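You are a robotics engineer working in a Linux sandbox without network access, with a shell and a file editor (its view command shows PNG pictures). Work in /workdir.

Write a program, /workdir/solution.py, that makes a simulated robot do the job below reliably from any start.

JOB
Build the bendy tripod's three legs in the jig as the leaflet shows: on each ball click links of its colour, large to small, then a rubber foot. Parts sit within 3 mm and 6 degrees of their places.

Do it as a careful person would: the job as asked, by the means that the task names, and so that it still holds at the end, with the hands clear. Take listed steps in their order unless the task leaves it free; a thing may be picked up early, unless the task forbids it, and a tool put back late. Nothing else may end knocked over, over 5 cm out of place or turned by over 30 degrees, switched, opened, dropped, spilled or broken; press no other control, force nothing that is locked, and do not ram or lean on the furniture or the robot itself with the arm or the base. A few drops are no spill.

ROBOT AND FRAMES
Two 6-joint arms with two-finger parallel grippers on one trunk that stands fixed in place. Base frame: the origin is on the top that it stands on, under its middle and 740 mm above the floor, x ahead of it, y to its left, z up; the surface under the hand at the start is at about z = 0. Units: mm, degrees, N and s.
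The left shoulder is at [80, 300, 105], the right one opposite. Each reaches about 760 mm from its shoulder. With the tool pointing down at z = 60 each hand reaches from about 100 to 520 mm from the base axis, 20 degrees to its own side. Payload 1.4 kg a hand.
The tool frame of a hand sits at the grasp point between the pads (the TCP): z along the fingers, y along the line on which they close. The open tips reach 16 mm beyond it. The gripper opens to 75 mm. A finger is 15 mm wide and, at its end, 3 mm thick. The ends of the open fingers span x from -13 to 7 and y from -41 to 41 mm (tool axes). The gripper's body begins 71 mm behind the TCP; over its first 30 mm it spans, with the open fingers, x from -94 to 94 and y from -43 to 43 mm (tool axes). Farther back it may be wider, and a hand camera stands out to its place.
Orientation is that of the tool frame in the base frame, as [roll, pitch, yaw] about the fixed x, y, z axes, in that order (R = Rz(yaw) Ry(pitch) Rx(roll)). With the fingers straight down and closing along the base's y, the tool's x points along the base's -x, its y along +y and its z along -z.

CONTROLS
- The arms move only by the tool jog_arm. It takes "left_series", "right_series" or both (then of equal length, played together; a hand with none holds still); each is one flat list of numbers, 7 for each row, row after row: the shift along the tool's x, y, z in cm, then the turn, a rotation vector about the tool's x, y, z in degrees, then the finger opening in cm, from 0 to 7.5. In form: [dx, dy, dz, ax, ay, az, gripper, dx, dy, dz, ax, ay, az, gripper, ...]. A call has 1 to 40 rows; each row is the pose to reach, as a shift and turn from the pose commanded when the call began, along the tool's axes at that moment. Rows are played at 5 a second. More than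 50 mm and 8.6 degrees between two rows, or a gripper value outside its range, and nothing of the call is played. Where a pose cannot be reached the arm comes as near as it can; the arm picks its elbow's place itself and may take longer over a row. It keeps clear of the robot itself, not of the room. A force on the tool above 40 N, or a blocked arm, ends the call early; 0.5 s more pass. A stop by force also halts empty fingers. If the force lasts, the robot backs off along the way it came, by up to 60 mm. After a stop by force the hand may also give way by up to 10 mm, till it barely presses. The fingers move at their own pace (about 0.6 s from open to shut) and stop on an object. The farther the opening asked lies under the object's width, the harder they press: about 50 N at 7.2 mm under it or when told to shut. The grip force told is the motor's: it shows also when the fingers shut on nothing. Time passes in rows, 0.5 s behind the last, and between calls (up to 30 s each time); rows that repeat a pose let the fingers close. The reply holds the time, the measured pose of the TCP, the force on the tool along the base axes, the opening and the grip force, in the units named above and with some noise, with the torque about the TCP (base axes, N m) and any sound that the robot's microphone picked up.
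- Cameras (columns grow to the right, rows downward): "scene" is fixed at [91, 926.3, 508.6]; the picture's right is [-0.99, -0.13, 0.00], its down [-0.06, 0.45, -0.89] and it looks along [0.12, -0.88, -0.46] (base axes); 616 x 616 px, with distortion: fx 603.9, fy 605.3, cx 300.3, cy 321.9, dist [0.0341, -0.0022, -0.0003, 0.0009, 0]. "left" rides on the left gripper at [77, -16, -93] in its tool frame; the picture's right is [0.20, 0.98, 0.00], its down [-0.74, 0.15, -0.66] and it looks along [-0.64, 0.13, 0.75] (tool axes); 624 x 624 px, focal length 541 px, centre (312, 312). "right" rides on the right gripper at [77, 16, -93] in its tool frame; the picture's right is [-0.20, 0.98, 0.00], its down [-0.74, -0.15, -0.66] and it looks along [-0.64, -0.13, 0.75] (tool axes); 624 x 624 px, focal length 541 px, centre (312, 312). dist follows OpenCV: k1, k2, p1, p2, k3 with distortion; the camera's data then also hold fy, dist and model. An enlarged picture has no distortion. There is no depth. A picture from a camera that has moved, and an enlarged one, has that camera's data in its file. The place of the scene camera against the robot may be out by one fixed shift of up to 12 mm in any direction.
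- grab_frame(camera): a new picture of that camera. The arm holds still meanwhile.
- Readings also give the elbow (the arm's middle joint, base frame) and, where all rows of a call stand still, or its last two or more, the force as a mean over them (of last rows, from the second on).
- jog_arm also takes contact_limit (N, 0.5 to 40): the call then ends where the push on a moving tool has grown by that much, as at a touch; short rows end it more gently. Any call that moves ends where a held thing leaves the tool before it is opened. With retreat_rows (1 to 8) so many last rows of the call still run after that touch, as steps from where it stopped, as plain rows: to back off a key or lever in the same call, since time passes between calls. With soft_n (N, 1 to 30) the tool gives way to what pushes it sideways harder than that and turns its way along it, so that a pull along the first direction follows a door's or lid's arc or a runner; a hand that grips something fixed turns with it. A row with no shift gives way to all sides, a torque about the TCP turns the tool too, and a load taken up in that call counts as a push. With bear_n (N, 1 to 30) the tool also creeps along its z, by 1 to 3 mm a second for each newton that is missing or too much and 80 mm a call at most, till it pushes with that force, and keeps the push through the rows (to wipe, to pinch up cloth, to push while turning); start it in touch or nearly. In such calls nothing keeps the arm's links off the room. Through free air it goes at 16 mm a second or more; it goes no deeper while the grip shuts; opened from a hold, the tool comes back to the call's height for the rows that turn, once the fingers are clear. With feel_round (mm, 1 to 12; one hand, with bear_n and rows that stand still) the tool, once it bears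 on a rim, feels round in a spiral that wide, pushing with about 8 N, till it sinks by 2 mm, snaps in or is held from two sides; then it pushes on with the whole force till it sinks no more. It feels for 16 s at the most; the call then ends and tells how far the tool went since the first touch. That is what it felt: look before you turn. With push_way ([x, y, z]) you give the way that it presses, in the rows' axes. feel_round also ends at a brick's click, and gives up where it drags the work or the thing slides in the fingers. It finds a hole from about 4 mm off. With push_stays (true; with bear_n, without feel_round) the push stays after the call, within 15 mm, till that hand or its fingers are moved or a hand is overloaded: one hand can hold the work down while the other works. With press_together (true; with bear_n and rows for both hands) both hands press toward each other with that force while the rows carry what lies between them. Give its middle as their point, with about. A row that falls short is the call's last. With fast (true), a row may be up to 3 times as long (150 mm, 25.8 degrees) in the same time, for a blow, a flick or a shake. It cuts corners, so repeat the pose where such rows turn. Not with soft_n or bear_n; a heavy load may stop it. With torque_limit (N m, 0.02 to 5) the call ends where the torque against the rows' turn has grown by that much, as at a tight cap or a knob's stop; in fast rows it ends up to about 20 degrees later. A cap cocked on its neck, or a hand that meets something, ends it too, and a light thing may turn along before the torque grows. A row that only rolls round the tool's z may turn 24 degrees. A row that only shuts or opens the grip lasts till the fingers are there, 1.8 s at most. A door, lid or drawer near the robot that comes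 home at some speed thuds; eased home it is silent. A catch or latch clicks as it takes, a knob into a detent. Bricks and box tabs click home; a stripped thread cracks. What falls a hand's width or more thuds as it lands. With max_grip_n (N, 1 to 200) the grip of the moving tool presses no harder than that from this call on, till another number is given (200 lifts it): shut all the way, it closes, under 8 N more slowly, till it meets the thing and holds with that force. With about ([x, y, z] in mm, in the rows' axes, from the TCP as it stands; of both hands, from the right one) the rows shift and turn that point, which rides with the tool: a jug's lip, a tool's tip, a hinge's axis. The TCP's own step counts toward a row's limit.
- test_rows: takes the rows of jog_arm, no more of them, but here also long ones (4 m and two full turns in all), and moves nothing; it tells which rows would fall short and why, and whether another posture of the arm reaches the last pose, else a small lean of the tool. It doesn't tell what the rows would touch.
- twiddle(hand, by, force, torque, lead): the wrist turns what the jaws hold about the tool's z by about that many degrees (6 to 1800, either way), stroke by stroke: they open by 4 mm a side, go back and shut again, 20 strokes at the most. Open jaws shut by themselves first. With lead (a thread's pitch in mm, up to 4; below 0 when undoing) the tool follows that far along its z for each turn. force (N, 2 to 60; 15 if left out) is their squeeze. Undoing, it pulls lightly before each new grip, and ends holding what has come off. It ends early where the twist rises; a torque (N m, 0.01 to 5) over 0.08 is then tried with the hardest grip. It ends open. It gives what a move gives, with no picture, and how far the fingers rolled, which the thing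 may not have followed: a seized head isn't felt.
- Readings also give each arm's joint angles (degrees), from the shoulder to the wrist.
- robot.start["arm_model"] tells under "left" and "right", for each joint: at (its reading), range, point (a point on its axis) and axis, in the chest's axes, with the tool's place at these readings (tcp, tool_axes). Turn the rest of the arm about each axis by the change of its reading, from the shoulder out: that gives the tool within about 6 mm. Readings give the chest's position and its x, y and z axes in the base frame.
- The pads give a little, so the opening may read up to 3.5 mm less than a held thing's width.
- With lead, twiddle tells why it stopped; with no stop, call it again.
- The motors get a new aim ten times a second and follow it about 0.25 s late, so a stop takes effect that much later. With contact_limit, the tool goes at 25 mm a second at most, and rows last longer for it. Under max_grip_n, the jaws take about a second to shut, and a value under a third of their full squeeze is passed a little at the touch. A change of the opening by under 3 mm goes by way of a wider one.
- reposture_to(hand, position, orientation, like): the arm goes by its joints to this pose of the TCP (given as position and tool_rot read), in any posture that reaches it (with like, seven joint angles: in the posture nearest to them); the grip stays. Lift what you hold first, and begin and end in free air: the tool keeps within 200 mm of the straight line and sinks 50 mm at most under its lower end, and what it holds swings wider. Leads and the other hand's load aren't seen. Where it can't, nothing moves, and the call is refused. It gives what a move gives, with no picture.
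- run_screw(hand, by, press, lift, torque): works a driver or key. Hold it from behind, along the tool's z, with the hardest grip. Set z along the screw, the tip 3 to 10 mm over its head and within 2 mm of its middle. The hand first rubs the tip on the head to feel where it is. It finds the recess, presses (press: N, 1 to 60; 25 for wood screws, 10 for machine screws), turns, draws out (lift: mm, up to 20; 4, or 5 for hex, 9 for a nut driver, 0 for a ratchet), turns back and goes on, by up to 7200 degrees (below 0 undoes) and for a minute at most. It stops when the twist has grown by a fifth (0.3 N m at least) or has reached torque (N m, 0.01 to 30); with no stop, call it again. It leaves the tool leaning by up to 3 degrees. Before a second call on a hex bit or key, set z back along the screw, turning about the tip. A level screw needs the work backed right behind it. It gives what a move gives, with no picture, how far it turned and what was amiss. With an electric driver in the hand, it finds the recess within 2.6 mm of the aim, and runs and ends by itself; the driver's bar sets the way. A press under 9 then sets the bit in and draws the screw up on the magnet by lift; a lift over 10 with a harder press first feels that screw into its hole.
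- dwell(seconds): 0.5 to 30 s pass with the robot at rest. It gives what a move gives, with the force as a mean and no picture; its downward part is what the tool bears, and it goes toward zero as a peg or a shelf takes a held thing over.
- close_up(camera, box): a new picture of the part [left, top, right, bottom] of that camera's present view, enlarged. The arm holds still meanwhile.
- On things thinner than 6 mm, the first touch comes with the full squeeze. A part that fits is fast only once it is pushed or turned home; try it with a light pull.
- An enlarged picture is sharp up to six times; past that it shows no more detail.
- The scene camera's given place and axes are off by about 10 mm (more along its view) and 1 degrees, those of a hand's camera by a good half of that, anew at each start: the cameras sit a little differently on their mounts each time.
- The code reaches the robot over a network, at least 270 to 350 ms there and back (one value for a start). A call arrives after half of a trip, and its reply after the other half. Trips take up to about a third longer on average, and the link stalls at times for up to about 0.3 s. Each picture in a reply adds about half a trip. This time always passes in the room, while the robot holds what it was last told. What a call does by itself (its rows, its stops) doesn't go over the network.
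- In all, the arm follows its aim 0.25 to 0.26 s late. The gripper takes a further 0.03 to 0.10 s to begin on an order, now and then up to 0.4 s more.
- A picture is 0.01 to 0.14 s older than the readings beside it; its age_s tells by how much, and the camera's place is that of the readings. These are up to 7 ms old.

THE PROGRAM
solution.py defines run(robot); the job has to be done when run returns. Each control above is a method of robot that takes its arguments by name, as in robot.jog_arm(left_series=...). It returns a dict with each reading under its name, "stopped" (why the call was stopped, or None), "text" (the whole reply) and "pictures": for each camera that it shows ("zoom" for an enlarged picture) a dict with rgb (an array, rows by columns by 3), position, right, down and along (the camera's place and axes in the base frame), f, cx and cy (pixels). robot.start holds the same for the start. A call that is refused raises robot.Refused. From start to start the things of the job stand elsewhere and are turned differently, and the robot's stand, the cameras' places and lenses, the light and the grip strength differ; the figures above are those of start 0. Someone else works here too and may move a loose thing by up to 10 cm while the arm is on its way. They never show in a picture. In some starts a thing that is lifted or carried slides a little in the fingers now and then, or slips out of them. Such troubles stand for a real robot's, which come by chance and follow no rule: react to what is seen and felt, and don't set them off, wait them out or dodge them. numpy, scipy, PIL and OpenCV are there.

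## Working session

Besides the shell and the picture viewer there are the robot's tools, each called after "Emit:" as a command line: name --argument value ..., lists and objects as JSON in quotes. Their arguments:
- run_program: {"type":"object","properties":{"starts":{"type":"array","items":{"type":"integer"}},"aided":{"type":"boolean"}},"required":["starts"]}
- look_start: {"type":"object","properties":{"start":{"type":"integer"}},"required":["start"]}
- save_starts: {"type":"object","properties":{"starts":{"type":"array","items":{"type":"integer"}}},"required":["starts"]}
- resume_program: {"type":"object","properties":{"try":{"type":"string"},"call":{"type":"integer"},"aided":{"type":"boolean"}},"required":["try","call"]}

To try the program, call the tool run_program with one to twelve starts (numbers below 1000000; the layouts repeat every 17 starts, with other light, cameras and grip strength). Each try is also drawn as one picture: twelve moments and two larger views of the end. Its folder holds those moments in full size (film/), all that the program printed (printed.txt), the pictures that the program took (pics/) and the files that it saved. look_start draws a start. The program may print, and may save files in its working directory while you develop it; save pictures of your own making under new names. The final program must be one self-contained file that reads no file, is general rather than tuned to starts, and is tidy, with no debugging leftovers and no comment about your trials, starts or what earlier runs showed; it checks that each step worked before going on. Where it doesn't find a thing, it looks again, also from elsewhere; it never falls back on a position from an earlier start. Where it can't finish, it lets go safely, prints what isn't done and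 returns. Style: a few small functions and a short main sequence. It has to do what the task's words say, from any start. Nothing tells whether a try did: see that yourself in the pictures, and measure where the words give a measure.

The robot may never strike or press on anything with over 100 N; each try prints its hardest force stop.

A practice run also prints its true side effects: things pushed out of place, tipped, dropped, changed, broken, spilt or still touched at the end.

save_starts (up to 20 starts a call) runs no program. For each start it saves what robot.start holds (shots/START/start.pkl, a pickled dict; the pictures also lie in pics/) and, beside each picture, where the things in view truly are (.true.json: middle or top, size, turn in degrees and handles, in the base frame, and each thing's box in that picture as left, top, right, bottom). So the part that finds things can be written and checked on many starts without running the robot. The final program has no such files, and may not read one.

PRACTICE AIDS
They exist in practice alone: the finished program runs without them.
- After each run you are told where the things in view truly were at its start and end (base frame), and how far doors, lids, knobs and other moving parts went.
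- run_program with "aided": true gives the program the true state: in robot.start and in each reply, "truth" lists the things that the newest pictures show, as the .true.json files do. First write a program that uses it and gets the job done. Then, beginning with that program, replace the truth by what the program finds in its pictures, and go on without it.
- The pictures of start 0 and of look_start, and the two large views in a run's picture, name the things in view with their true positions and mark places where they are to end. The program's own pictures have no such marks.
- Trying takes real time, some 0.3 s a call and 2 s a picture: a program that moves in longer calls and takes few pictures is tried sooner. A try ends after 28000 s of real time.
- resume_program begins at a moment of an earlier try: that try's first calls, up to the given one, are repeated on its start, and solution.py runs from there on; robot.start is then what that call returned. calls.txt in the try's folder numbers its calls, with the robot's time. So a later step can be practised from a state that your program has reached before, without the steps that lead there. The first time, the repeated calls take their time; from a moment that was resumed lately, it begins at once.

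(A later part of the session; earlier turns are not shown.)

Emit:
run_program --starts '[9]' --aided true

```text
start 9: the program crashed; ended at 1 s after 1 calls; force stops 0; side effects: none; picture: runs/003_start9/film.png
truly, at the start (base frame, mm): medium orange link middle [311.0, 315.0, 25.0], turned 47.0 degrees; small orange link middle [348.0, 127.0, 22.0], turned -164.0 degrees; rubber foot middle [375.0, -80.0, 15.0], turned 107.0 degrees; large teal link middle [202.0, -194.0, 27.0], turned 27.0 degrees; medium teal link middle [144.0, 158.0, 25.0], turned 95.0 degrees; small teal link middle [151.0, 79.0, 22.0], turned -178.0 degrees; medium white link middle [232.0, -100.0, 25.0], turned -76.0 degrees; small white link middle [239.0, 258.0, 22.0], turned -7.0 degrees; rubber foot middle [214.0, 350.0, 15.0], turned -21.0 degrees; leaflet middle [538.0, 171.0, 133.0], turned -92.0 degrees; bendy tripod head middle [229.0, 130.0, 46.0], turned -90.0 degrees
truly, at the end (base frame, mm): medium orange link middle [311.0, 315.0, 25.0], turned 47.0 degrees; small orange link middle [348.0, 127.0, 22.0], turned -164.0 degrees; rubber foot middle [375.0, -80.0, 15.0], turned 107.0 degrees; large teal link middle [202.0, -194.0, 27.0], turned 27.0 degrees; medium teal link middle [144.0, 158.0, 25.0], turned 95.0 degrees; small teal link middle [151.0, 79.0, 22.0], turned -178.0 degrees; medium white link middle [232.0, -100.0, 25.0], turned -76.0 degrees; small white link middle [239.0, 258.0, 22.0], turned -7.0 degrees; rubber foot middle [214.0, 350.0, 15.0], turned -21.0 degrees; leaflet middle [538.0, 171.0, 133.0], turned -92.0 degrees; bendy tripod head middle [229.0, 130.0, 46.0], turned -90.0 degrees
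left_wrist_force', 'left_torque', 'left_gripper_width', 'left_gripper_force', 'left_joint angles', 'left_elbow', 'right_position', 'right_tool_rot', 'right_wrist_force', 'right_torque', 'right_gripper_width', 'right_gripper_force', 'right_joint angles', 'right_elbow', 'chest position', 'chest axes', 'truth', 'pictures', 'arm_model'])
[{'name': 'medium orange link', 'centre': [311.0, 315.0, 25.0], 'size': [29.0, 28.0, 49.0], 'yaw': 47.0, 'tilt': 0, 'foot_top_z': [0.0, 49.0]}, {'name': 'small orange link', 'centre': [348.0, 127.0, 22.0], 'size': [25.0, 24.0, 44.0], 'yaw': -164.0, 'tilt': 0, 'foot_top_z': [0.0, 44.0]}, {'name': 'rubber foot', 'centre': [375.0, -80.0, 15.0], 'size': [25.0, 24.0, 30.0], 'yaw': 107.0, 'tilt': 0, 'foot_top_z': [0.0, 30.0]}, {'name': 'large teal link', 'centre': [202.0, -194.0, 27.0], 'size': [33.0, 32.0, 55.0], 'yaw': 27.0, 'tilt': 0, 'foot_top_z': [0.0, 55.0]}, {'name': 'medium teal link', 'centre': [144.0, 158.0, 25.0], 'size': [29.0, 28.0, 49.0], 'yaw': 95.0, 'tilt': 0, 'foot_top_z': [0.0, 49.0]}, {'name': 'small teal link', 'centre': [151.0, 79.0, 22.0], 'size': [25.0, 24.0, 44.0], 'yaw': -178.0, 'tilt': 0, 'foot_top_z': [0.0, 44.0]}, {'name': 'medium white link', 'centre': [232.0, -100.0, 25.0], 'size': [29.0, 28.0, 49.0], 'yaw': -76.0, 'tilt': 0, 'foot_top_z': [0.0, 49.0]}, {'name': 'small white link', 'centre': [239.0, 258.0, 22.0], 'size': [25.0, 24.0, 44.0], 'yaw': -7.0, 'tilt': 0, 'foot_top_z': [0.0, 44.0]}, {'name': 'rubber foot', 'centre': [214.0, 350.0, 15.0], 'size': [25.0, 24.0, 30.0], 'yaw': -21.0, 'tilt': 0, 'foot_top_z': [0.0, 30.0]}, {'name': 'leaflet', 'centre': [538.0, 171.0, 133.0], 'size': [420.0, 193.0, 265.0], 'yaw': -92.0, 'tilt': 0, 'foot_top_z': [0.0, 265.0]}, {'name': 'bendy tripod head', 'centre': [229.0, 130.0, 46.0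], 'size': [98.0, 98.0, 73.0], 'yaw': -90.0, 'tilt': 0, 'foot_top_z': [9.0, 82.0]}]
Traceback (most recent call last):
  File "solution.py", line 6, in run
    r=robot.reposture_to(hand='left',position=[300,450,250],orientation=[180,0,180])
Refused: it found no way there; nothing moved
```

```bash
cd /workdir; ls -R runs/003_start9; cat runs/003_start9/printed.txt | head -5 | cut -c1-600; cat runs/003_start9/calls.txt; cat > kin0.py <<'E'
import numpy as np, pickle
from scipy.spatial.transform import Rotation as Rot
from scipy.optimize import least_squares
def fk(m,q):
    R=np.eye(3);p=np.zeros(3)
    for a,pt,ax,v in zip(m['at'],m['point'],m['axis'],q):
        ax=np.array(ax);pt=np.array(pt)
        if not ax.any(): continue
        Rj=Rot.from_rotvec(ax/np.linalg.norm(ax)*np.radians(v-a)).as_matrix()
        p=p+R@(pt-Rj@pt);R=R@Rj
    return R@np.array(m['tool_axes']).T, p+R@np.array(m['tcp'])+[0,0,105]
if __name__=='__main__':
  for s in [0,9,15]:
    d=pickle.load(open(f'shots/{s}/start.pkl','rb'))
    for h in ['left','right']:
        m=d['arm_model'][h]
        R,p=fk(m,[0,0,0,90,90,90,0])
        print(s,h,p.round(1),R.round(3).tolist(), m['at'])
        print(m['point'])
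E
python3 kin0.py
```

```text
runs/003_start9:
film
film.png
pics
printed.txt
solution.py

runs/003_start9/film:
00_0s.png
01_0s.png
02_0s.png
03_0s.png
04_0s.png
05_0s.png
06_1s.png
07_1s.png
08_1s.png
09_1s.png
10_1s.png
11_1s.png

runs/003_start9/pics:
000_left.json
000_left.png
000_right.json
000_right.png
000_scene.json
000_scene.png
/workdir/runs/003_start9 ['Refused', 'start']
dict_keys(['stopped', 'text', 'clock', 'left_position', 'left_tool_rot', 'left_wrist_force', 'left_torque', 'left_gripper_width', 'left_gripper_force', 'left_joint angles', 'left_elbow', 'right_position', 'right_tool_rot', 'right_wrist_force', 'right_torque', 'right_gripper_width', 'right_gripper_force', 'right_joint angles', 'right_elbow', 'chest position', 'chest axes', 'truth', 'pictures', 'arm_model'])
[{'name': 'medium orange link', 'centre': [311.0, 315.0, 25.0], 'size': [29.0, 28.0, 49.0], 'yaw': 47.0, 'tilt': 0, 'foot_top_z': [0.0, 49.0]}, {'name': 'small orange link', 'centre': [348.0, 127.0, 22.0], 'size': [25.0, 24.0, 44.0], 'yaw': -164.0, 'tilt': 0, 'foot_top_z': [0.0, 44.0]}, {'name': 'rubber foot', 'centre': [375.0, -80.0, 15.0], 'size': [25.0, 24.0, 30.0], 'yaw': 107.0, 'tilt': 0, 'foot_top_z': [0.0, 30.0]}, {'name': 'large teal link', 'centre': [202.0, -194.0, 27.0], 'size': [33.0, 32.0, 55.0], 'yaw': 27.0, 'tilt': 0, 'foot_top_z': [0.0, 55.0]}, {'name': 'medium teal link', 'cent
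Traceback (most recent call last):
0 left [281.  300.  188.7] [[-1.0, 0.0, -0.0], [0.0, 1.0, 0.0], [0.0, 0.0, -1.0]] [0.37, 25.77, 0.0, 76.46, 79.26, 89.67, 0.36]
[[60.0, 300.0, -40.9], [80.0, 299.8, 0.0], [80.0, 299.8, 0.0], [194.8, 299.1, 237.8], [446.9, 297.5, 244.5], [484.5, 297.3, 169.5], [444.1, 297.3, 135.2]]
0 right [ 281.  -300.   188.7] [[-1.0, 0.0, -0.0], [-0.0, 1.0, -0.0], [0.0, -0.0, -1.0]] [0.35, 26.56, 0.0, 73.57, 81.71, 89.78, 0.36]
[[60.0, -300.0, -40.9], [80.0, -299.9, 0.0], [80.0, -299.9, 0.0], [198.0, -299.1, 236.2], [449.8, -297.6, 252.2], [486.9, -297.4, 176.9], [446.2, -297.5, 142.9]]
9 left [280.9 300.  188.8] [[-1.0, 0.0, 0.0], [0.0, 1.0, 0.0], [-0.0, 0.0, -1.0]] [0.36, 25.82, 0.0, 76.5, 79.86, 89.85, 0.46]
[[60.0, 300.0, -40.9], [80.0, 299.8, 0.0], [80.0, 299.8, 0.0], [195.0, 299.1, 237.7], [447.1, 297.5, 244.1], [483.8, 297.3, 168.6], [443.0, 297.5, 134.8]]
9 right [ 281.  -300.   188.7] [[-1.0, -0.0, 0.0], [-0.0, 1.0, 0.0], [-0.0, 0.0, -1.0]] [0.4, 26.67, 0.0, 73.47, 81.95, 89.68, 0.33]
[[60.0, -300.0, -40.9], [80.0, -299.8, 0.0], [80.0, -299.8, 0.0], [198.5, -299.0, 236.0], [450.2, -297.3, 251.9], [487.0, -297.0, 176.5], [446.2, -297.1, 142.7]]
15 left [281.  300.  188.7] [[-1.0, -0.0, -0.0], [-0.0, 1.0, -0.0], [0.0, -0.0, -1.0]] [0.37, 26.05, 0.0, 73.37, 82.02, 89.8, 0.45]
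[[60.0, 300.0, -40.9], [80.0, 299.8, 0.0], [80.0, 299.8, 0.0], [196.0, 299.1, 237.2], [447.5, 297.5, 256.3], [485.1, 297.3, 181.3], [444.7, 297.4, 147.0]]
15 right [ 281.1 -300.   188.7] [[-1.0, 0.0, 0.0], [0.0, 1.0, -0.0], [-0.0, -0.0, -1.0]] [0.53, -20.47, 0.0, 110.48, 61.44, 89.99, 1.02]
[[60.0, -300.0, -40.9], [80.0, -299.8, 0.0], [80.0, -299.8, 0.0], [-12.3, -300.6, 247.4], [232.7, -298.4, 307.3], [302.7, -297.8, 261.2], [284.9, -297.9, 211.3]]cat: runs/003_start9/calls.txt: No such file or directory
```

```bash
cd /workdir; mkdir -p dev; cat > dev/base.py <<'E'
import numpy as np, pickle, os, cv2, time
from scipy.spatial.transform import Rotation as Rot
np.set_printoptions(precision=2, suppress=True, linewidth=200)
BASE={'left':np.array([60.,300.]),'right':np.array([60.,-300.])}
def tool_R(az,tilt):
    "tool down, leaning outward by tilt toward azimuth az"
    return Rot.from_euler('z',az,degrees=True).as_matrix()@Rot.from_euler('y',-tilt,degrees=True).as_matrix()@np.diag([-1.,1,-1])
def ik(hand,p,R):
    W=np.asarray(p,float)-R@[44.,0,165.]
    v=W[:2]-BASE[hand]; ph=np.arctan2(v[1],v[0])
    e=np.array([np.cos(ph),np.sin(ph),0]); n=np.array([-e[1],e[0],0]); z=R[:,2]
    d=z-(z@n)*n; d/=np.linalg.norm(d)
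    th=np.degrees(np.arctan2(-d@e,-d[2]))
    P=W-74*d; r=(P[:2]-BASE[hand])@e[:2]-20; h=P[2]-105
    L1,L2=264.05,252.2; D=np.hypot(r,h)
    if D>L1+L2-1: return None
    q2=np.degrees(np.arctan2(r,h)-np.arccos(np.clip((L1**2+D**2-L2**2)/(2*L1*D),-1,1)))
    a=np.degrees(np.arctan2(h-L1*np.cos(np.radians(q2)),r-L1*np.sin(np.radians(q2))))
    q3=103.75-a-q2; q4=180+th-q2-q3
    x5=np.cross(n,d)  # tool x at q6=0
    q5=np.degrees(np.arcsin(z@n)); q6=np.degrees(np.arctan2(np.cross(x5,R[:,0])@z,x5@R[:,0]))
    return np.array([np.degrees(ph),q2,q3,q4,q5,q6])
class Bot:
    def __init__(s,robot):
        s.robot=robot; s.r=robot.start; s.log=[('start',{},robot.start)]; s.grip={h:s.r[h+'_gripper_width'] for h in BASE}
        s.grip={h:min(75,g) for h,g in s.grip.items()}
    def call(s,name,**k):
        r=getattr(s.robot,name)(**k)
        s.log.append((name,k,r))
        if 'left_position' in r: s.r=r
        return r
    def pose(s,h):
        return np.array(s.r[h+'_position']),Rot.from_euler('xyz',s.r[h+'_tool_rot'],degrees=True).as_matrix()
    def rows(s,h,p,R,step=40,ang=7,hold=0):
        p0,R0=s.pose(h); dp=R0.T@(np.asarray(p,float)-p0); dr=Rot.from_matrix(R0.T@R).as_rotvec(degrees=True)
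        n=int(max(1,np.ceil(np.linalg.norm(dp)/step),np.ceil(np.linalg.norm(dr)/ang)))
        out=[]
        for i in list(range(1,n+1))+[n]*hold: out+=list(dp*i/n/10)+list(dr*i/n)+[s.grip[h]/10]
        return [float(x) for x in out]
    def move(s,h,p,R=None,step=40,hold=0,**k):
        if R is None: R=s.pose(h)[1]
        r=s.call('jog_arm',**{h+'_series':s.rows(h,p,R,step,hold=hold)},**k)
        return r
    def go(s,h,p,R,n=2,**k):
        for i in range(n): s.move(h,p,R,**k); s.show(h,'go',p,R)
    def show(s,h,tag,p=None,R=None):
        pm,Rm=s.pose(h); r=s.r
        e='' if p is None else f' err {pm-p} {Rot.from_matrix(Rm@R.T).as_rotvec(degrees=True)}'
        print(len(s.log)-1,tag,h,'t',r['clock'],pm,r[h+'_tool_rot'],e,'F',r[h+'_wrist_force'],'w',r[h+'_gripper_width'],r[h+'_gripper_force'],r['stopped'],r.get('sound',''))
    def setgrip(s,h,w,**k):
        s.grip[h]=w
        return s.call('jog_arm',**{h+'_series':[0,0,0,0,0,0,w/10]*2},**k)
    def save(s):
        pickle.dump(s.log,open('log.pkl','wb'))
E
cat > dev/t.py <<'E'
import sys; sys.path.insert(0,'dev')
from base import *
d=pickle.load(open('shots/15/start.pkl','rb'))
for h in BASE:
    R=Rot.from_euler('xyz',d[h+'_tool_rot'],degrees=True).as_matrix()
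    print(ik(h,d[h+'_position'],R),d[h+'_joint angles'])
print(tool_R(0,28.6).round(2), R.round(2))
for tilt in (0,10,20,30,40,50,60):
    out=[]
    for r in (100,150,200,250,300,350,400,450,500,550,600):
        zs=[z for z in range(0,500,5) if (q:=ik('left',[60+r,300,z],tool_R(0,tilt))) is not None and abs(q[3])<86 and 4<q[2]<173 and -86<q[1]<116 and abs(q[0])<90]
        out.append(f'{r}:{min(zs)}-{max(zs)}' if zs else f'{r}:--')
    print(tilt,out)
E
python3 dev/t.py
cat > dev/e1.py <<'E'
def run(robot):
    b=Bot(robot)
    try:
        b.go('left',[400,420,200],tool_R(20,20))
        print(b.r['text'],b.r['pictures'].keys())
        r=b.call('close_up',camera='scene',box=[180,0,440,230])
        print(r['text']); print(r.keys()); print({k:v for k,v in r['pictures']['zoom'].items() if k!='rgb'}, r['pictures']['zoom']['rgb'].shape)
        b.call('close_up',camera='scene',box=[220,245,323,348])
        b.go('right',[330,-100,250],tool_R(40,50))
        b.call('grab_frame',camera='right')
        b.go('right',[215,70,130],tool_R(67,35))
        b.call('grab_frame',camera='right')
        print(b.r['text'])
        r=b.call('test_rows',left_series=[0,0,-30,0,0,0,7.5, 0,0,-60,0,0,0,7.5])
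        print(r['text'])
    finally: b.save()
E
cat dev/base.py dev/e1.py > solution.py
```

```text
[-0.38 26.   73.74 81.66 -0.21 -0.48] [0.4, 26.1, 0.0, 73.4, 82.0, 89.8, 0.5]
[  0.52 -20.43 110.73  61.09   0.06   0.98] [0.5, -20.5, 0.0, 110.5, 61.4, 90.0, 1.0]
[[-0.88  0.    0.48]
 [ 0.    1.    0.  ]
 [-0.48  0.   -0.88]] [[-0.88  0.01  0.48]
 [ 0.01  1.    0.01]
 [-0.48  0.01 -0.88]]
0 ['100:0-140', '150:0-160', '200:0-170', '250:0-170', '300:0-160', '350:0-140', '400:0-105', '450:0-45', '500:--', '550:--', '600:--']
10 ['100:0-160', '150:0-185', '200:0-205', '250:0-210', '300:0-205', '350:0-190', '400:0-165', '450:0-125', '500:0-40', '550:--', '600:--']
20 ['100:0-180', '150:0-220', '200:0-240', '250:0-250', '300:0-250', '350:0-240', '400:0-225', '450:0-190', '500:0-130', '550:0-25', '600:--']
30 ['100:0-210', '150:0-255', '200:0-280', '250:0-295', '300:0-300', '350:0-295', '400:0-275', '450:0-250', '500:0-200', '550:0-125', '600:0-5']
40 ['100:30-255', '150:0-300', '200:0-325', '250:0-340', '300:0-350', '350:0-345', '400:0-330', '450:0-305', '500:0-260', '550:0-205', '600:0-125']
50 ['100:105-305', '150:20-350', '200:10-375', '250:0-390', '300:0-395', '350:0-395', '400:0-380', '450:0-350', '500:0-315', '550:0-270', '600:0-205']
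60 ['100:--', '150:110-405', '200:45-430', '250:30-440', '300:0-445', '350:0-440', '400:0-420', '450:0-400', '500:0-365', '550:0-330', '600:0-275']
```

Emit:
run_program --starts '[9]' --aided true

```text
start 9: the program ran to its end; ended at 13 s after 11 calls; force stops 0; side effects: none; picture: runs/004_start9/film.png
truly, at the start (base frame, mm): medium orange link middle [311.0, 315.0, 25.0], turned 47.0 degrees; small orange link middle [348.0, 127.0, 22.0], turned -164.0 degrees; rubber foot middle [375.0, -80.0, 15.0], turned 107.0 degrees; large teal link middle [202.0, -194.0, 27.0], turned 27.0 degrees; medium teal link middle [144.0, 158.0, 25.0], turned 95.0 degrees; small teal link middle [151.0, 79.0, 22.0], turned -178.0 degrees; medium white link middle [232.0, -100.0, 25.0], turned -76.0 degrees; small white link middle [239.0, 258.0, 22.0], turned -7.0 degrees; rubber foot middle [214.0, 350.0, 15.0], turned -21.0 degrees; leaflet middle [538.0, 171.0, 133.0], turned -92.0 degrees; bendy tripod head middle [229.0, 130.0, 46.0], turned -90.0 degrees
truly, at the end (base frame, mm): large orange link middle [317.0, 393.0, 27.0], turned 60.0 degrees; medium orange link middle [311.0, 315.0, 25.0], turned 47.0 degrees; small orange link middle [348.0, 127.0, 22.0], turned -164.0 degrees; rubber foot middle [375.0, -80.0, 15.0], turned 107.0 degrees; large teal link middle [202.0, -194.0, 27.0], turned 27.0 degrees; medium teal link middle [144.0, 158.0, 25.0], turned 95.0 degrees; small teal link middle [151.0, 79.0, 22.0], turned -178.0 degrees; rubber foot middle [193.0, 403.0, 15.0], turned -133.0 degrees; large white link middle [415.0, 479.0, 27.0], turned -25.0 degrees; small white link middle [239.0, 258.0, 22.0], turned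 -7.0 degrees; rubber foot middle [214.0, 350.0, 15.0], turned -21.0 degrees; bendy tripod head middle [229.0, 130.0, 46.0], turned -90.0 degrees; leaflet middle [538.0, 171.0, 133.0], turned -92.0 degrees
, 0.5, -0.8]
left_torque: [-0.01, -0.05, 0.05]
left_gripper_width: 75.0
left_gripper_force: 0.0
left_joint angles: [-19.5, 13.2, 0.0, 72.5, 74.3, 90.0, 0.6]
left_elbow: [135.7, 326.3, 363.9]
right_position: [397.4, -296.3, 118.4]
right_tool_rot: [179.7, -2.1, -179.9]
right_wrist_force: [-0.3, 0.5, -0.9]
right_torque: [0.02, 0.04, 0.02]
right_gripper_width: 75.2
right_gripper_force: 0.1
right_joint angles: [0.4, 26.7, 0.0, 73.5, 81.9, 89.7, 0.3]
right_elbow: [196.2, -297.6, 343.2]
left joints allow a turn about the tool's z of: [120.0, -120.0]
chest position: [0.0, -0.1, 105.1]
chest axes: [[1.0, 0.0, 0.0], [0.0, 1.0, 0.0], [0.0, 0.0, 1.0]] dict_keys([])
2.38 times; it has an f, cx and cy of its own
dict_keys(['stopped', 'text', '2.38 times; it has an f, cx and cy of its own', 'truth', 'pictures'])
{'position': array([ -61.4,   -6.1, 1070.9]), 'right': array([ 0.29, -0.96,  0.  ]), 'down': array([-0.92, -0.28, -0.26]), 'along': array([ 0.25,  0.08, -0.96]), 'f': 1453.9, 'cx': 285.2, 'cy': 754.9, 'age_s': 0.065} (616, 616, 3)
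5 go right t 7.0 [330.4 -99.8 250.2] [179.6, 50.0, -140.3]  err [0.4 0.2 0.2] [0.2  0.16 0.01] F [1.2, 0.4, 2.1] w 75.2 0.1 None 
6 go right t 8.1 [330.3 -99.7 250.1] [179.5, 50.0, -140.3]  err [0.3 0.3 0.1] [0.25 0.21 0.08] F [1.0, -0.2, 1.8] w 75.2 0.1 None 
8 go right t 10.7 [216.1  65.3 127.8] [-178.9, 34.6, -112.8]  err [ 1.1 -4.7 -2.2] [-0.72 -0.68 -0.43] F [-1.0, -1.7, -1.1] w 75.2 0.0 None 
9 go right t 11.8 [215.3  70.9 130.6] [-180.0, 35.0, -113.0]  err [0.3 0.9 0.6] [ 0. -0. -0.] F [0.2, -0.7, 0.0] w 75.2 0.1 None 
clock: 11.8
left_position: [400.5, 420.0, 200.4]
left_tool_rot: [-179.8, 20.2, -159.9]
left_wrist_force: [0.1, 0.9, 0.8]
left_torque: [-0.01, 0.0, 0.01]
left_gripper_width: 75.0
left_gripper_force: 0.1
left_joint angles: [-19.5, 13.1, 0.0, 72.5, 74.3, 90.0, 0.6]
left_elbow: [136.0, 327.9, 360.9]
right_position: [215.3, 70.9, 130.6]
right_tool_rot: [-180.0, 35.0, -113.0]
right_wrist_force: [0.2, -0.7, 0.0]
right_torque: [0.03, -0.03, -0.02]
right_gripper_width: 75.2
right_gripper_force: 0.1
right_joint angles: [67.3, 6.2, 0.0, 100.9, 37.9, 90.1, 0.2]
right_elbow: [80.3, -253.9, 365.7]
right joints allow a turn about the tool's z of: [120.0, -120.0]
chest position: [0.0, -0.1, 105.1]
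chest axes: [[1.0, 0.0, 0.0], [0.0, 1.0, 0.0], [0.0, 0.0, 1.0]]
left hand would fall short: row 1, 2 (row 1: joint 4 at its end (1 is at the shoulder); short by 242.0 mm and 0.0 degrees; no clear posture reaches the last pose from here)
```

```bash
cd /workdir; ls runs/004_start9 runs/004_start9/pics; cat runs/004_start9/calls.txt; head -3 runs/004_start9/printed.txt; cd runs/004_start9/pics; python3 -c "
import cv2,glob,numpy as np
f=sorted(x for x in glob.glob('*.png') if not x.startswith('000'));print(f)
g=[cv2.resize(cv2.imread(x),(800,800),interpolation=cv2.INTER_CUBIC) for x in f]
cv2.imwrite('/workdir/pics/a.png',np.vstack([np.hstack(g[:2]),np.hstack(g[2:4])]))"
```

```text
runs/004_start9:
calls.txt
film
film.png
log.pkl
pics
printed.txt
solution.py

runs/004_start9/pics:
000_left.json
000_left.png
000_right.json
000_right.png
000_scene.json
000_scene.png
003_zoom.json
003_zoom.png
004_zoom.json
004_zoom.png
008_right.json
008_right.png
011_right.json
011_right.png
1 1.8 s jog_arm
2 2.9 s jog_arm
3 3.3 s close_up
4 3.9 s close_up
5 7.0 s jog_arm
6 8.1 s jog_arm
7 8.5 s grab_frame
8 10.7 s jog_arm
9 11.8 s jog_arm
10 12.2 s grab_frame
11 12.7 s test_rows
1 go left t 1.8 [400.3 419.4 196.4] [179.8, 19.3, -160.1]  err [ 0.3 -0.6 -3.6] [-0.06  0.72 -0.03] F [-0.1, -0.8, -1.4] w 75.0 0.1 None 
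2 go left t 2.9 [400.6 420.1 199.9] [-179.8, 20.1, -159.9]  err [ 0.6  0.1 -0.1] [-0.14 -0.16  0.03] F [-0.9, 0.5, -0.8] w 75.0 0.0 None 
clock: 2.9
['003_zoom.png', '004_zoom.png', '008_right.png', '011_right.png']
```

View /workdir/pics/a.png

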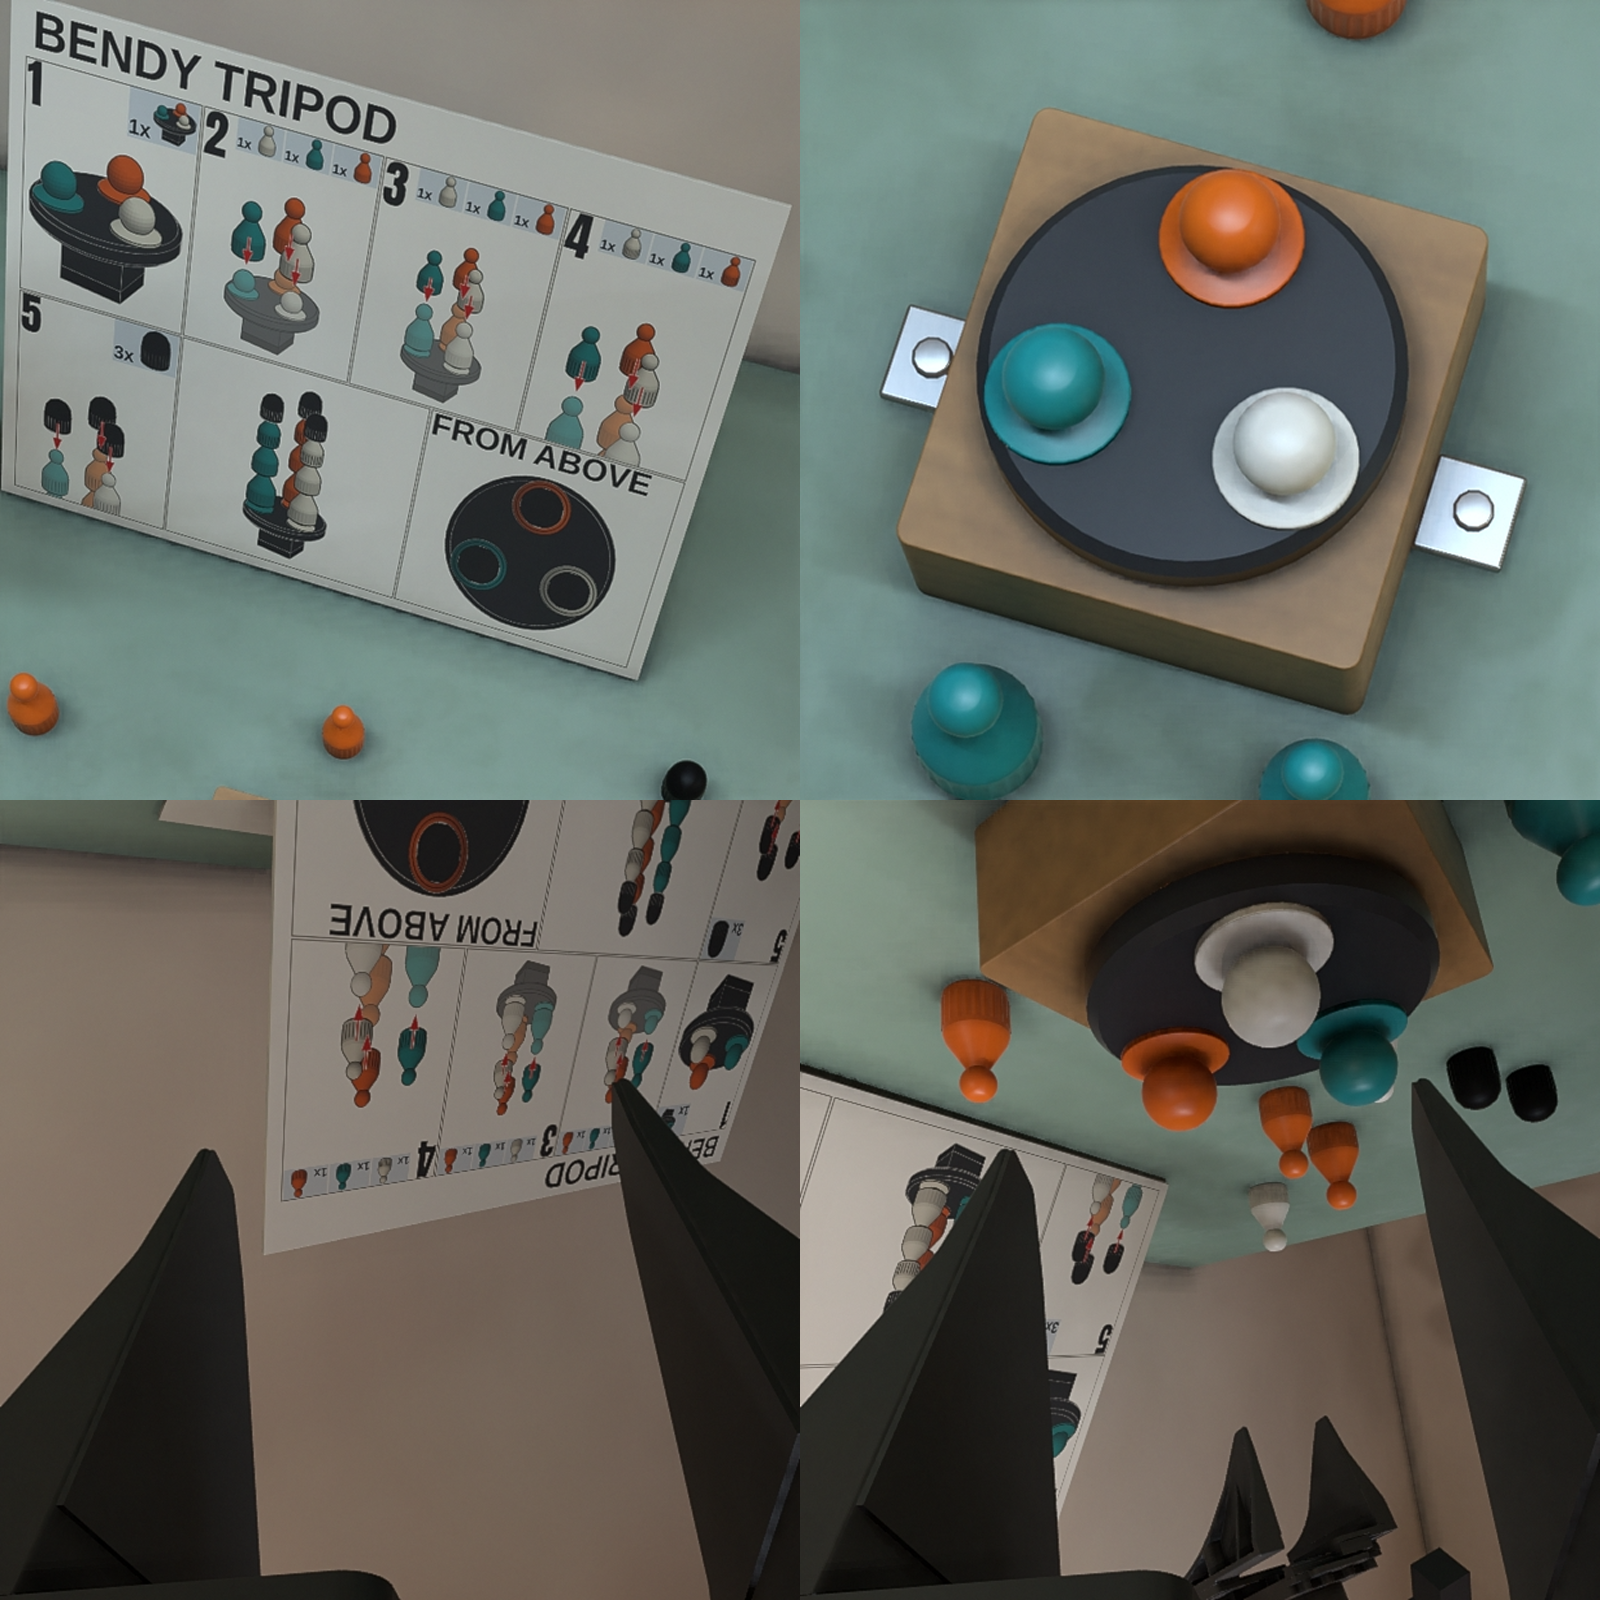

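View /workdir/runs/004_start9/film.png

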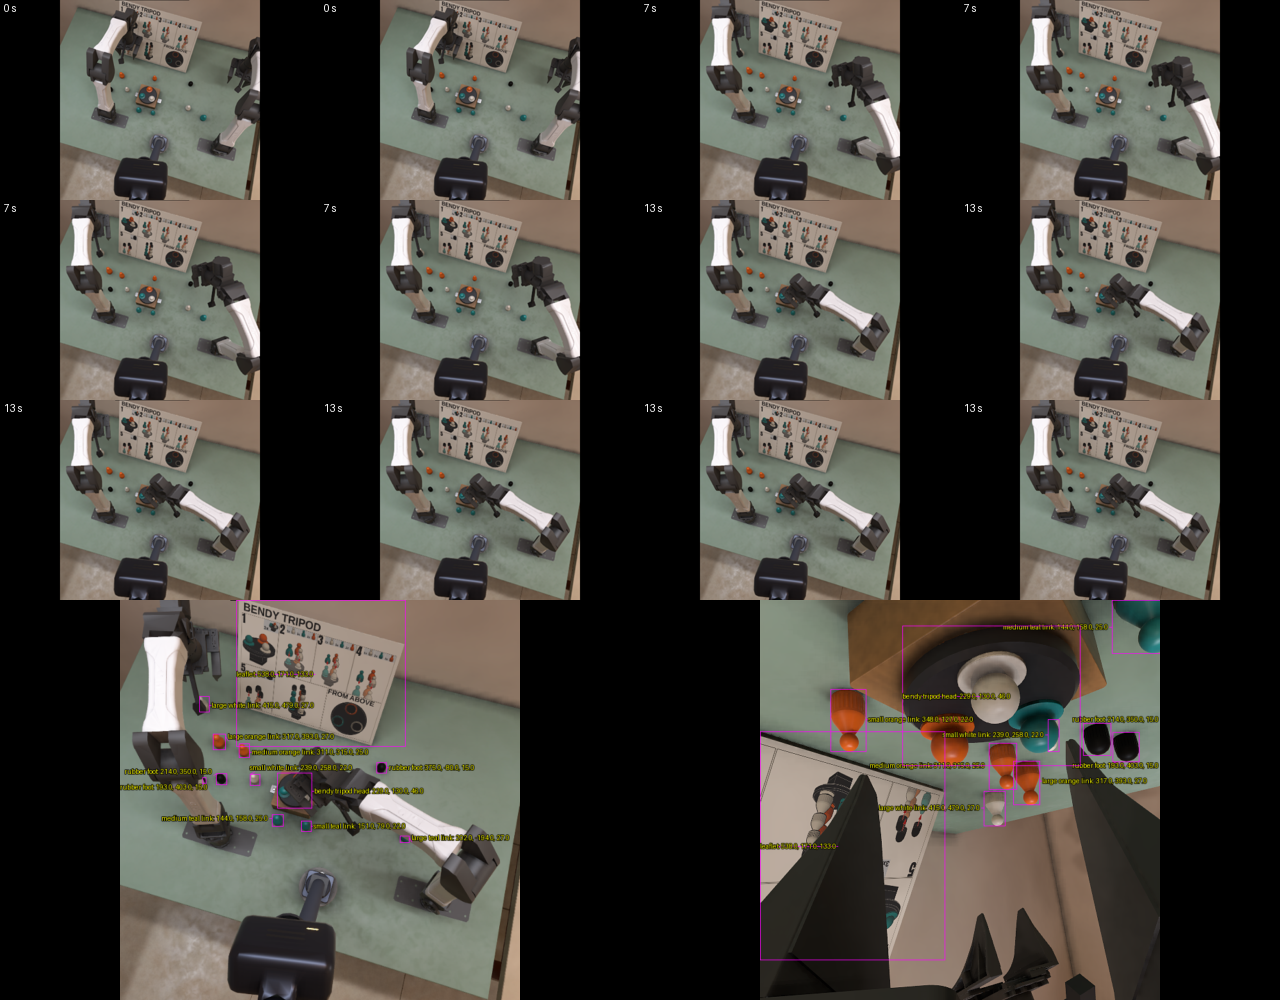

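```bash
cd /workdir; cat >> dev/base.py <<'E'
def project(c,P):
    d=np.asarray(P,float)-c['position']; z=d@c['along']
    x=d@c['right']/z; y=d@c['down']/z
    return np.stack([c['cx']+c['f']*x,c['cy']+c.get('fy',c['f'])*y],-1)
def zoom_at(b,cam,pic,P,half):
    u,v=project(pic,P); n=pic['rgb'].shape[0]
    u=int(np.clip(u,half,n-half)); v=int(np.clip(v,half,n-half))
    return b.call('close_up',camera=cam,box=[u-half,v-half,u+half,v+half])['pictures']['zoom']
E
cat > dev/e2.py <<'E'
def run(robot):
    b=Bot(robot)
    try:
        sc=robot.start['pictures']['scene']
        P=np.array([330,-480,130.])
        d=P-sc['position']; az=np.degrees(np.arctan2(d[1],d[0])); el=np.degrees(np.arctan2(-d[2],np.hypot(d[0],d[1])))
        print(az,el)
        b.go('right',[390,-320,130],tool_R(0,0))
        for w in (75,33):
            b.setgrip('right',w)
            R=tool_R(az,-el); b.go('right',P,R)
            zoom_at(b,'scene',sc,P-R[:,2]*110,68)
            R=R@Rot.from_euler('z',90,degrees=True).as_matrix(); b.go('right',P,R)
            zoom_at(b,'scene',sc,P-R[:,2]*110,68)
    finally: b.save()
E
cat dev/base.py dev/e2.py > solution.py
cat > dev/mont.py <<'E'
import cv2,glob,numpy as np,sys
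d=sys.argv[1]; n=int(sys.argv[2]); sz=int(sys.argv[3]); sel=sys.argv[4:]
f=sorted(x for x in glob.glob(d+'/pics/*.png') if not x.split('/')[-1].startswith('000'))
if len(sel)==1 and ':' in sel[0]: a,b=sel[0].split(':'); f=f[int(a):int(b)]
elif sel: f=[f[int(i)] for i in sel]
print([x.split('/')[-1] for x in f])
g=[cv2.resize(cv2.imread(x),(sz,sz),interpolation=cv2.INTER_CUBIC if sz>624 else cv2.INTER_AREA) for x in f]
for im,x in zip(g,f): cv2.putText(im,x.split('/')[-1][:-4],(3,14),0,0.5,(0,255,255),1)
while len(g)%n: g.append(np.zeros_like(g[0]))
cv2.imwrite('/workdir/pics/a.png',np.vstack([np.hstack(g[i:i+n]) for i in range(0,len(g),n)]))
E
```

```text
(no output)
```

Emit:
run_program --starts '[5]' --aided true

```text
start 5: the program ran to its end; ended at 24 s after 16 calls; force stops 0; side effects: none; picture: runs/005_start5/film.png
truly, at the start (base frame, mm): large orange link middle [145.0, 217.0, 27.0], turned -102.0 degrees; medium orange link middle [280.0, 168.0, 25.0], turned 34.0 degrees; small orange link middle [355.0, -188.0, 22.0], turned -88.0 degrees; rubber foot middle [205.0, -436.0, 15.0], turned 170.0 degrees; large teal link middle [380.0, -50.0, 27.0], turned -105.0 degrees; medium teal link middle [151.0, -83.0, 25.0], turned -97.0 degrees; small teal link middle [419.0, -172.0, 22.0], turned -76.0 degrees; rubber foot middle [120.0, 32.0, 15.0], turned -131.0 degrees; large white link middle [211.0, 353.0, 27.0], turned 35.0 degrees; medium white link middle [248.0, -330.0, 25.0], turned -165.0 degrees; small white link middle [332.0, -391.0, 22.0], turned 92.0 degrees; rubber foot middle [428.0, 270.0, 15.0], turned 104.0 degrees; bendy tripod head middle [279.0, -20.0, 46.0], turned -90.0 degrees; leaflet middle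 [591.0, -27.0, 133.0], turned -85.0 degrees
truly, at the end (base frame, mm): large orange link middle [145.0, 217.0, 27.0], turned -102.0 degrees; medium orange link middle [280.0, 168.0, 25.0], turned 34.0 degrees; small orange link middle [355.0, -188.0, 22.0], turned -88.0 degrees; rubber foot middle [205.0, -436.0, 15.0], turned 170.0 degrees; large teal link middle [380.0, -50.0, 27.0], turned -105.0 degrees; medium teal link middle [151.0, -83.0, 25.0], turned -97.0 degrees; small teal link middle [419.0, -172.0, 22.0], turned -76.0 degrees; rubber foot middle [120.0, 32.0, 15.0], turned -131.0 degrees; large white link middle [211.0, 353.0, 27.0], turned 35.0 degrees; medium white link middle [248.0, -330.0, 25.0], turned -165.0 degrees; small white link middle [332.0, -391.0, 22.0], turned 92.0 degrees; rubber foot middle [428.0, 270.0, 15.0], turned 104.0 degrees; bendy tripod head middle [279.0, -20.0, 46.0], turned -90.0 degrees; leaflet middle [591.0, -27.0, 133.0], turned -85.0 degrees
45.074501124581225 16.412150158418175
1 go right t 1.0 [ 390.7 -317.2  129.8] [-179.9, -0.1, -180.0]  err [ 0.7  2.8 -0.2] [-0.1  0.1  0. ] F [4.4, 0.3, 1.3] w 75.0 0.0 None 
2 go right t 2.0 [ 389.8 -320.4  129.2] [180.0, -0.2, 179.9]  err [-0.2 -0.4 -0.8] [ 0.   0.2 -0.1] F [0.8, -0.5, 0.5] w 75.0 0.1 None 
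4 go right t 5.5 [ 331.3 -483.3  130.1] [179.9, -16.2, -134.8]  err [ 1.3 -3.3  0.1] [ 0.22 -0.08  0.1 ] F [2.5, -0.8, 0.6] w 75.0 0.0 None 
5 go right t 6.6 [ 329.3 -480.6  129.9] [179.8, -16.2, -134.6]  err [-0.7 -0.6 -0.1] [ 0.29 -0.01  0.27] F [-1.5, -0.3, -1.4] w 75.0 0.0 None 
7 go right t 10.6 [ 329.5 -478.1  128.9] [-163.6, 0.0, 135.4]  err [-0.5  1.9 -1.1] [ 0.01 -0.01  0.33] F [1.7, -0.3, 0.7] w 75.0 0.0 None 
8 go right t 11.6 [ 329.  -478.3  130.3] [-163.3, 0.2, 134.8]  err [-1.   1.7  0.3] [-0.34  0.06 -0.28] F [-0.1, -0.1, 0.3] w 75.0 0.1 None 
11 go right t 17.3 [ 330.3 -482.   129.8] [180.0, -16.6, -135.7]  err [ 0.3 -2.  -0.2] [-0.13  0.13 -0.77] F [2.0, -1.0, 0.6] w 32.7 0.0 None 
12 go right t 18.4 [ 329.8 -480.   130.2] [180.0, -16.4, -134.8]  err [-0.2  0.   0.2] [ 0.01 -0.01  0.13] F [-1.2, 0.2, -1.0] w 32.7 0.1 None 
14 go right t 22.4 [ 330.4 -477.7  129.2] [-163.9, -0.4, 135.7]  err [ 0.4  2.3 -0.8] [0.5  0.07 0.62] F [-1.3, 1.6, -1.6] w 32.7 0.1 None 
15 go right t 23.4 [ 329.4 -480.3  129.3] [-163.5, 0.0, 135.0]  err [-0.6 -0.3 -0.7] [-0.06  0.06 -0.07] F [-0.2, 0.8, -0.3] w 32.7 0.1 None
```

```bash
cd /workdir; python3 - <<'E'
import sys; sys.path.insert(0,'dev')
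from base import *
L=pickle.load(open('runs/005_start5/log.pkl','rb'))
ims=[]
for i,(n,k,r) in enumerate(L):
    if 'right_position' in r: st=r
    if n=='close_up':
        c=r['pictures']['zoom']; im=cv2.resize(((c['rgb']/255.)**0.6*255).astype(np.uint8)[...,::-1],None,fx=1.4,fy=1.4)
        p=np.array(st['right_position']); R=Rot.from_euler('xyz',st['right_tool_rot'],degrees=True).as_matrix()
        ax=0 if abs(R[:,0]@c['along'])<0.5 else 1
        for a in range(-140,141,20):
            u=project(c,[p+R[:,ax]*a+R[:,2]*z for z in (20,-260)])*1.4
            cv2.line(im,tuple(u[0].astype(int)),tuple(u[1].astype(int)),(0,255,255) if a==0 else (0,160,0),1); cv2.putText(im,str(a),tuple(u[0].astype(int)+[-12,12]),0,.4,(0,0,255))
        for z in range(20,-261,-20):
            u=project(c,[p+R[:,ax]*a+R[:,2]*z for a in (-140,140)])*1.4
            cv2.line(im,tuple(u[0].astype(int)),tuple(u[1].astype(int)),(0,255,255) if z==0 else (0,160,0),1); cv2.putText(im,str(z),tuple(u[0].astype(int)),0,.4,(0,0,255))
        ims.append(im)
cv2.imwrite('pics/a.png',np.vstack([np.hstack(ims[:2]),np.hstack(ims[2:])]))
E
```

```text
(no output)
```

View /workdir/pics/a.png

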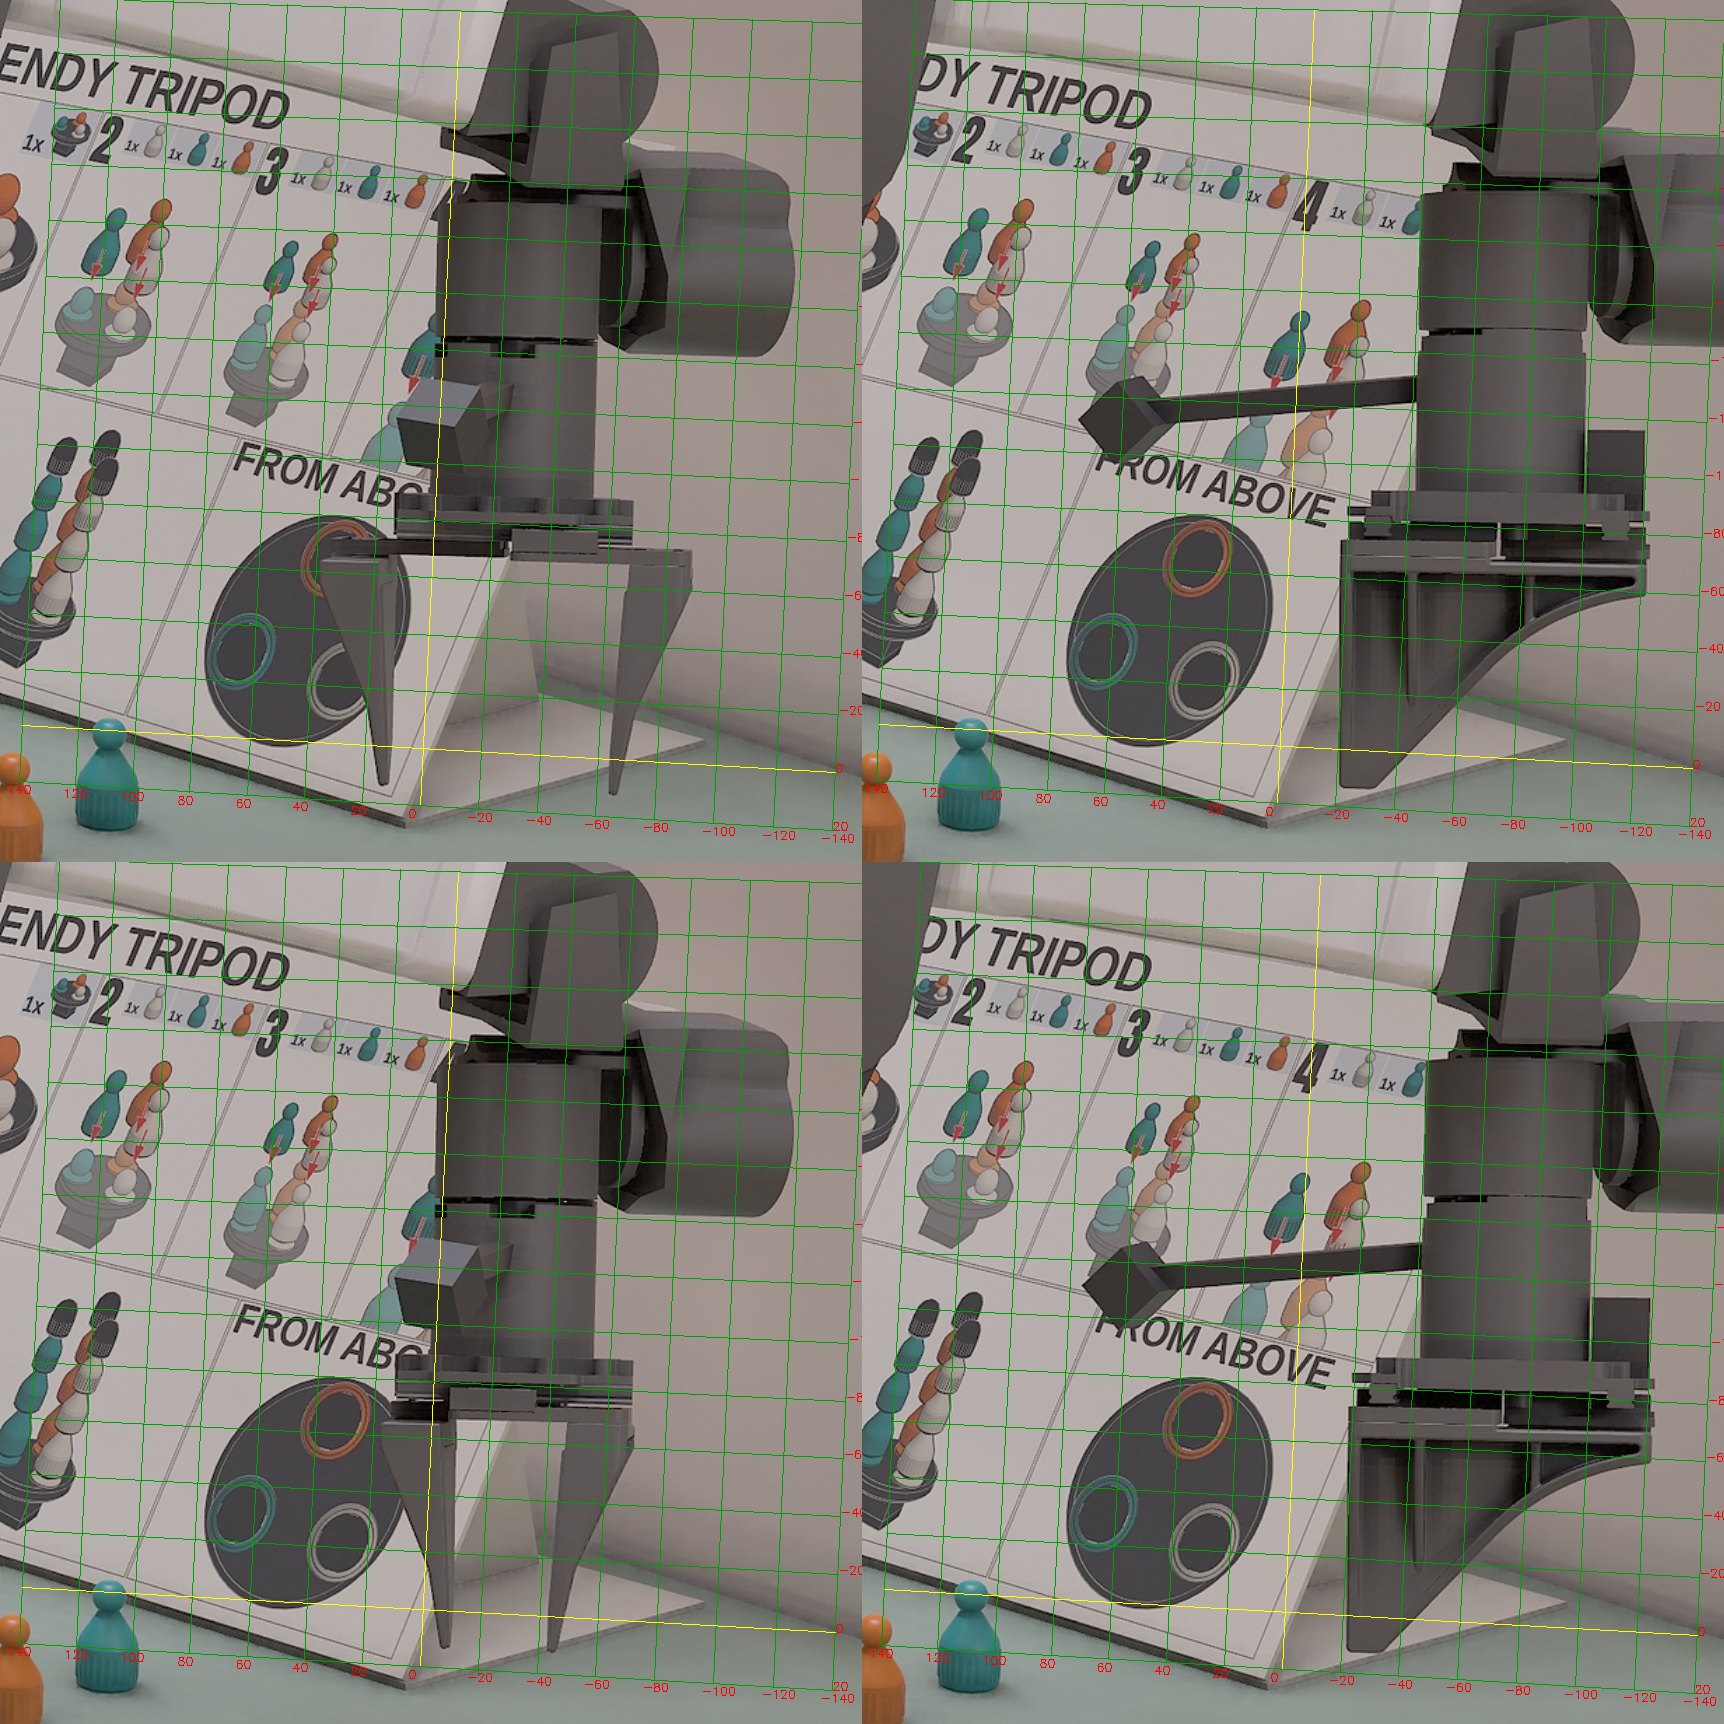

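```bash
cd /workdir; cat > dev/e3.py <<'E'
def run(robot):
    b=Bot(robot)
    try:
        sc=robot.start['pictures']['scene']
        b.go('left',[300,560,230],tool_R(50,30))
        for P in [(381,361,27),(474,387,25),(286,283,22),(419,467,15),(325,142,50)]:
            zoom_at(b,'scene',sc,P,51)
    finally: b.save()
E
cat dev/base.py dev/e3.py > solution.py
```

```text
(no output)
```

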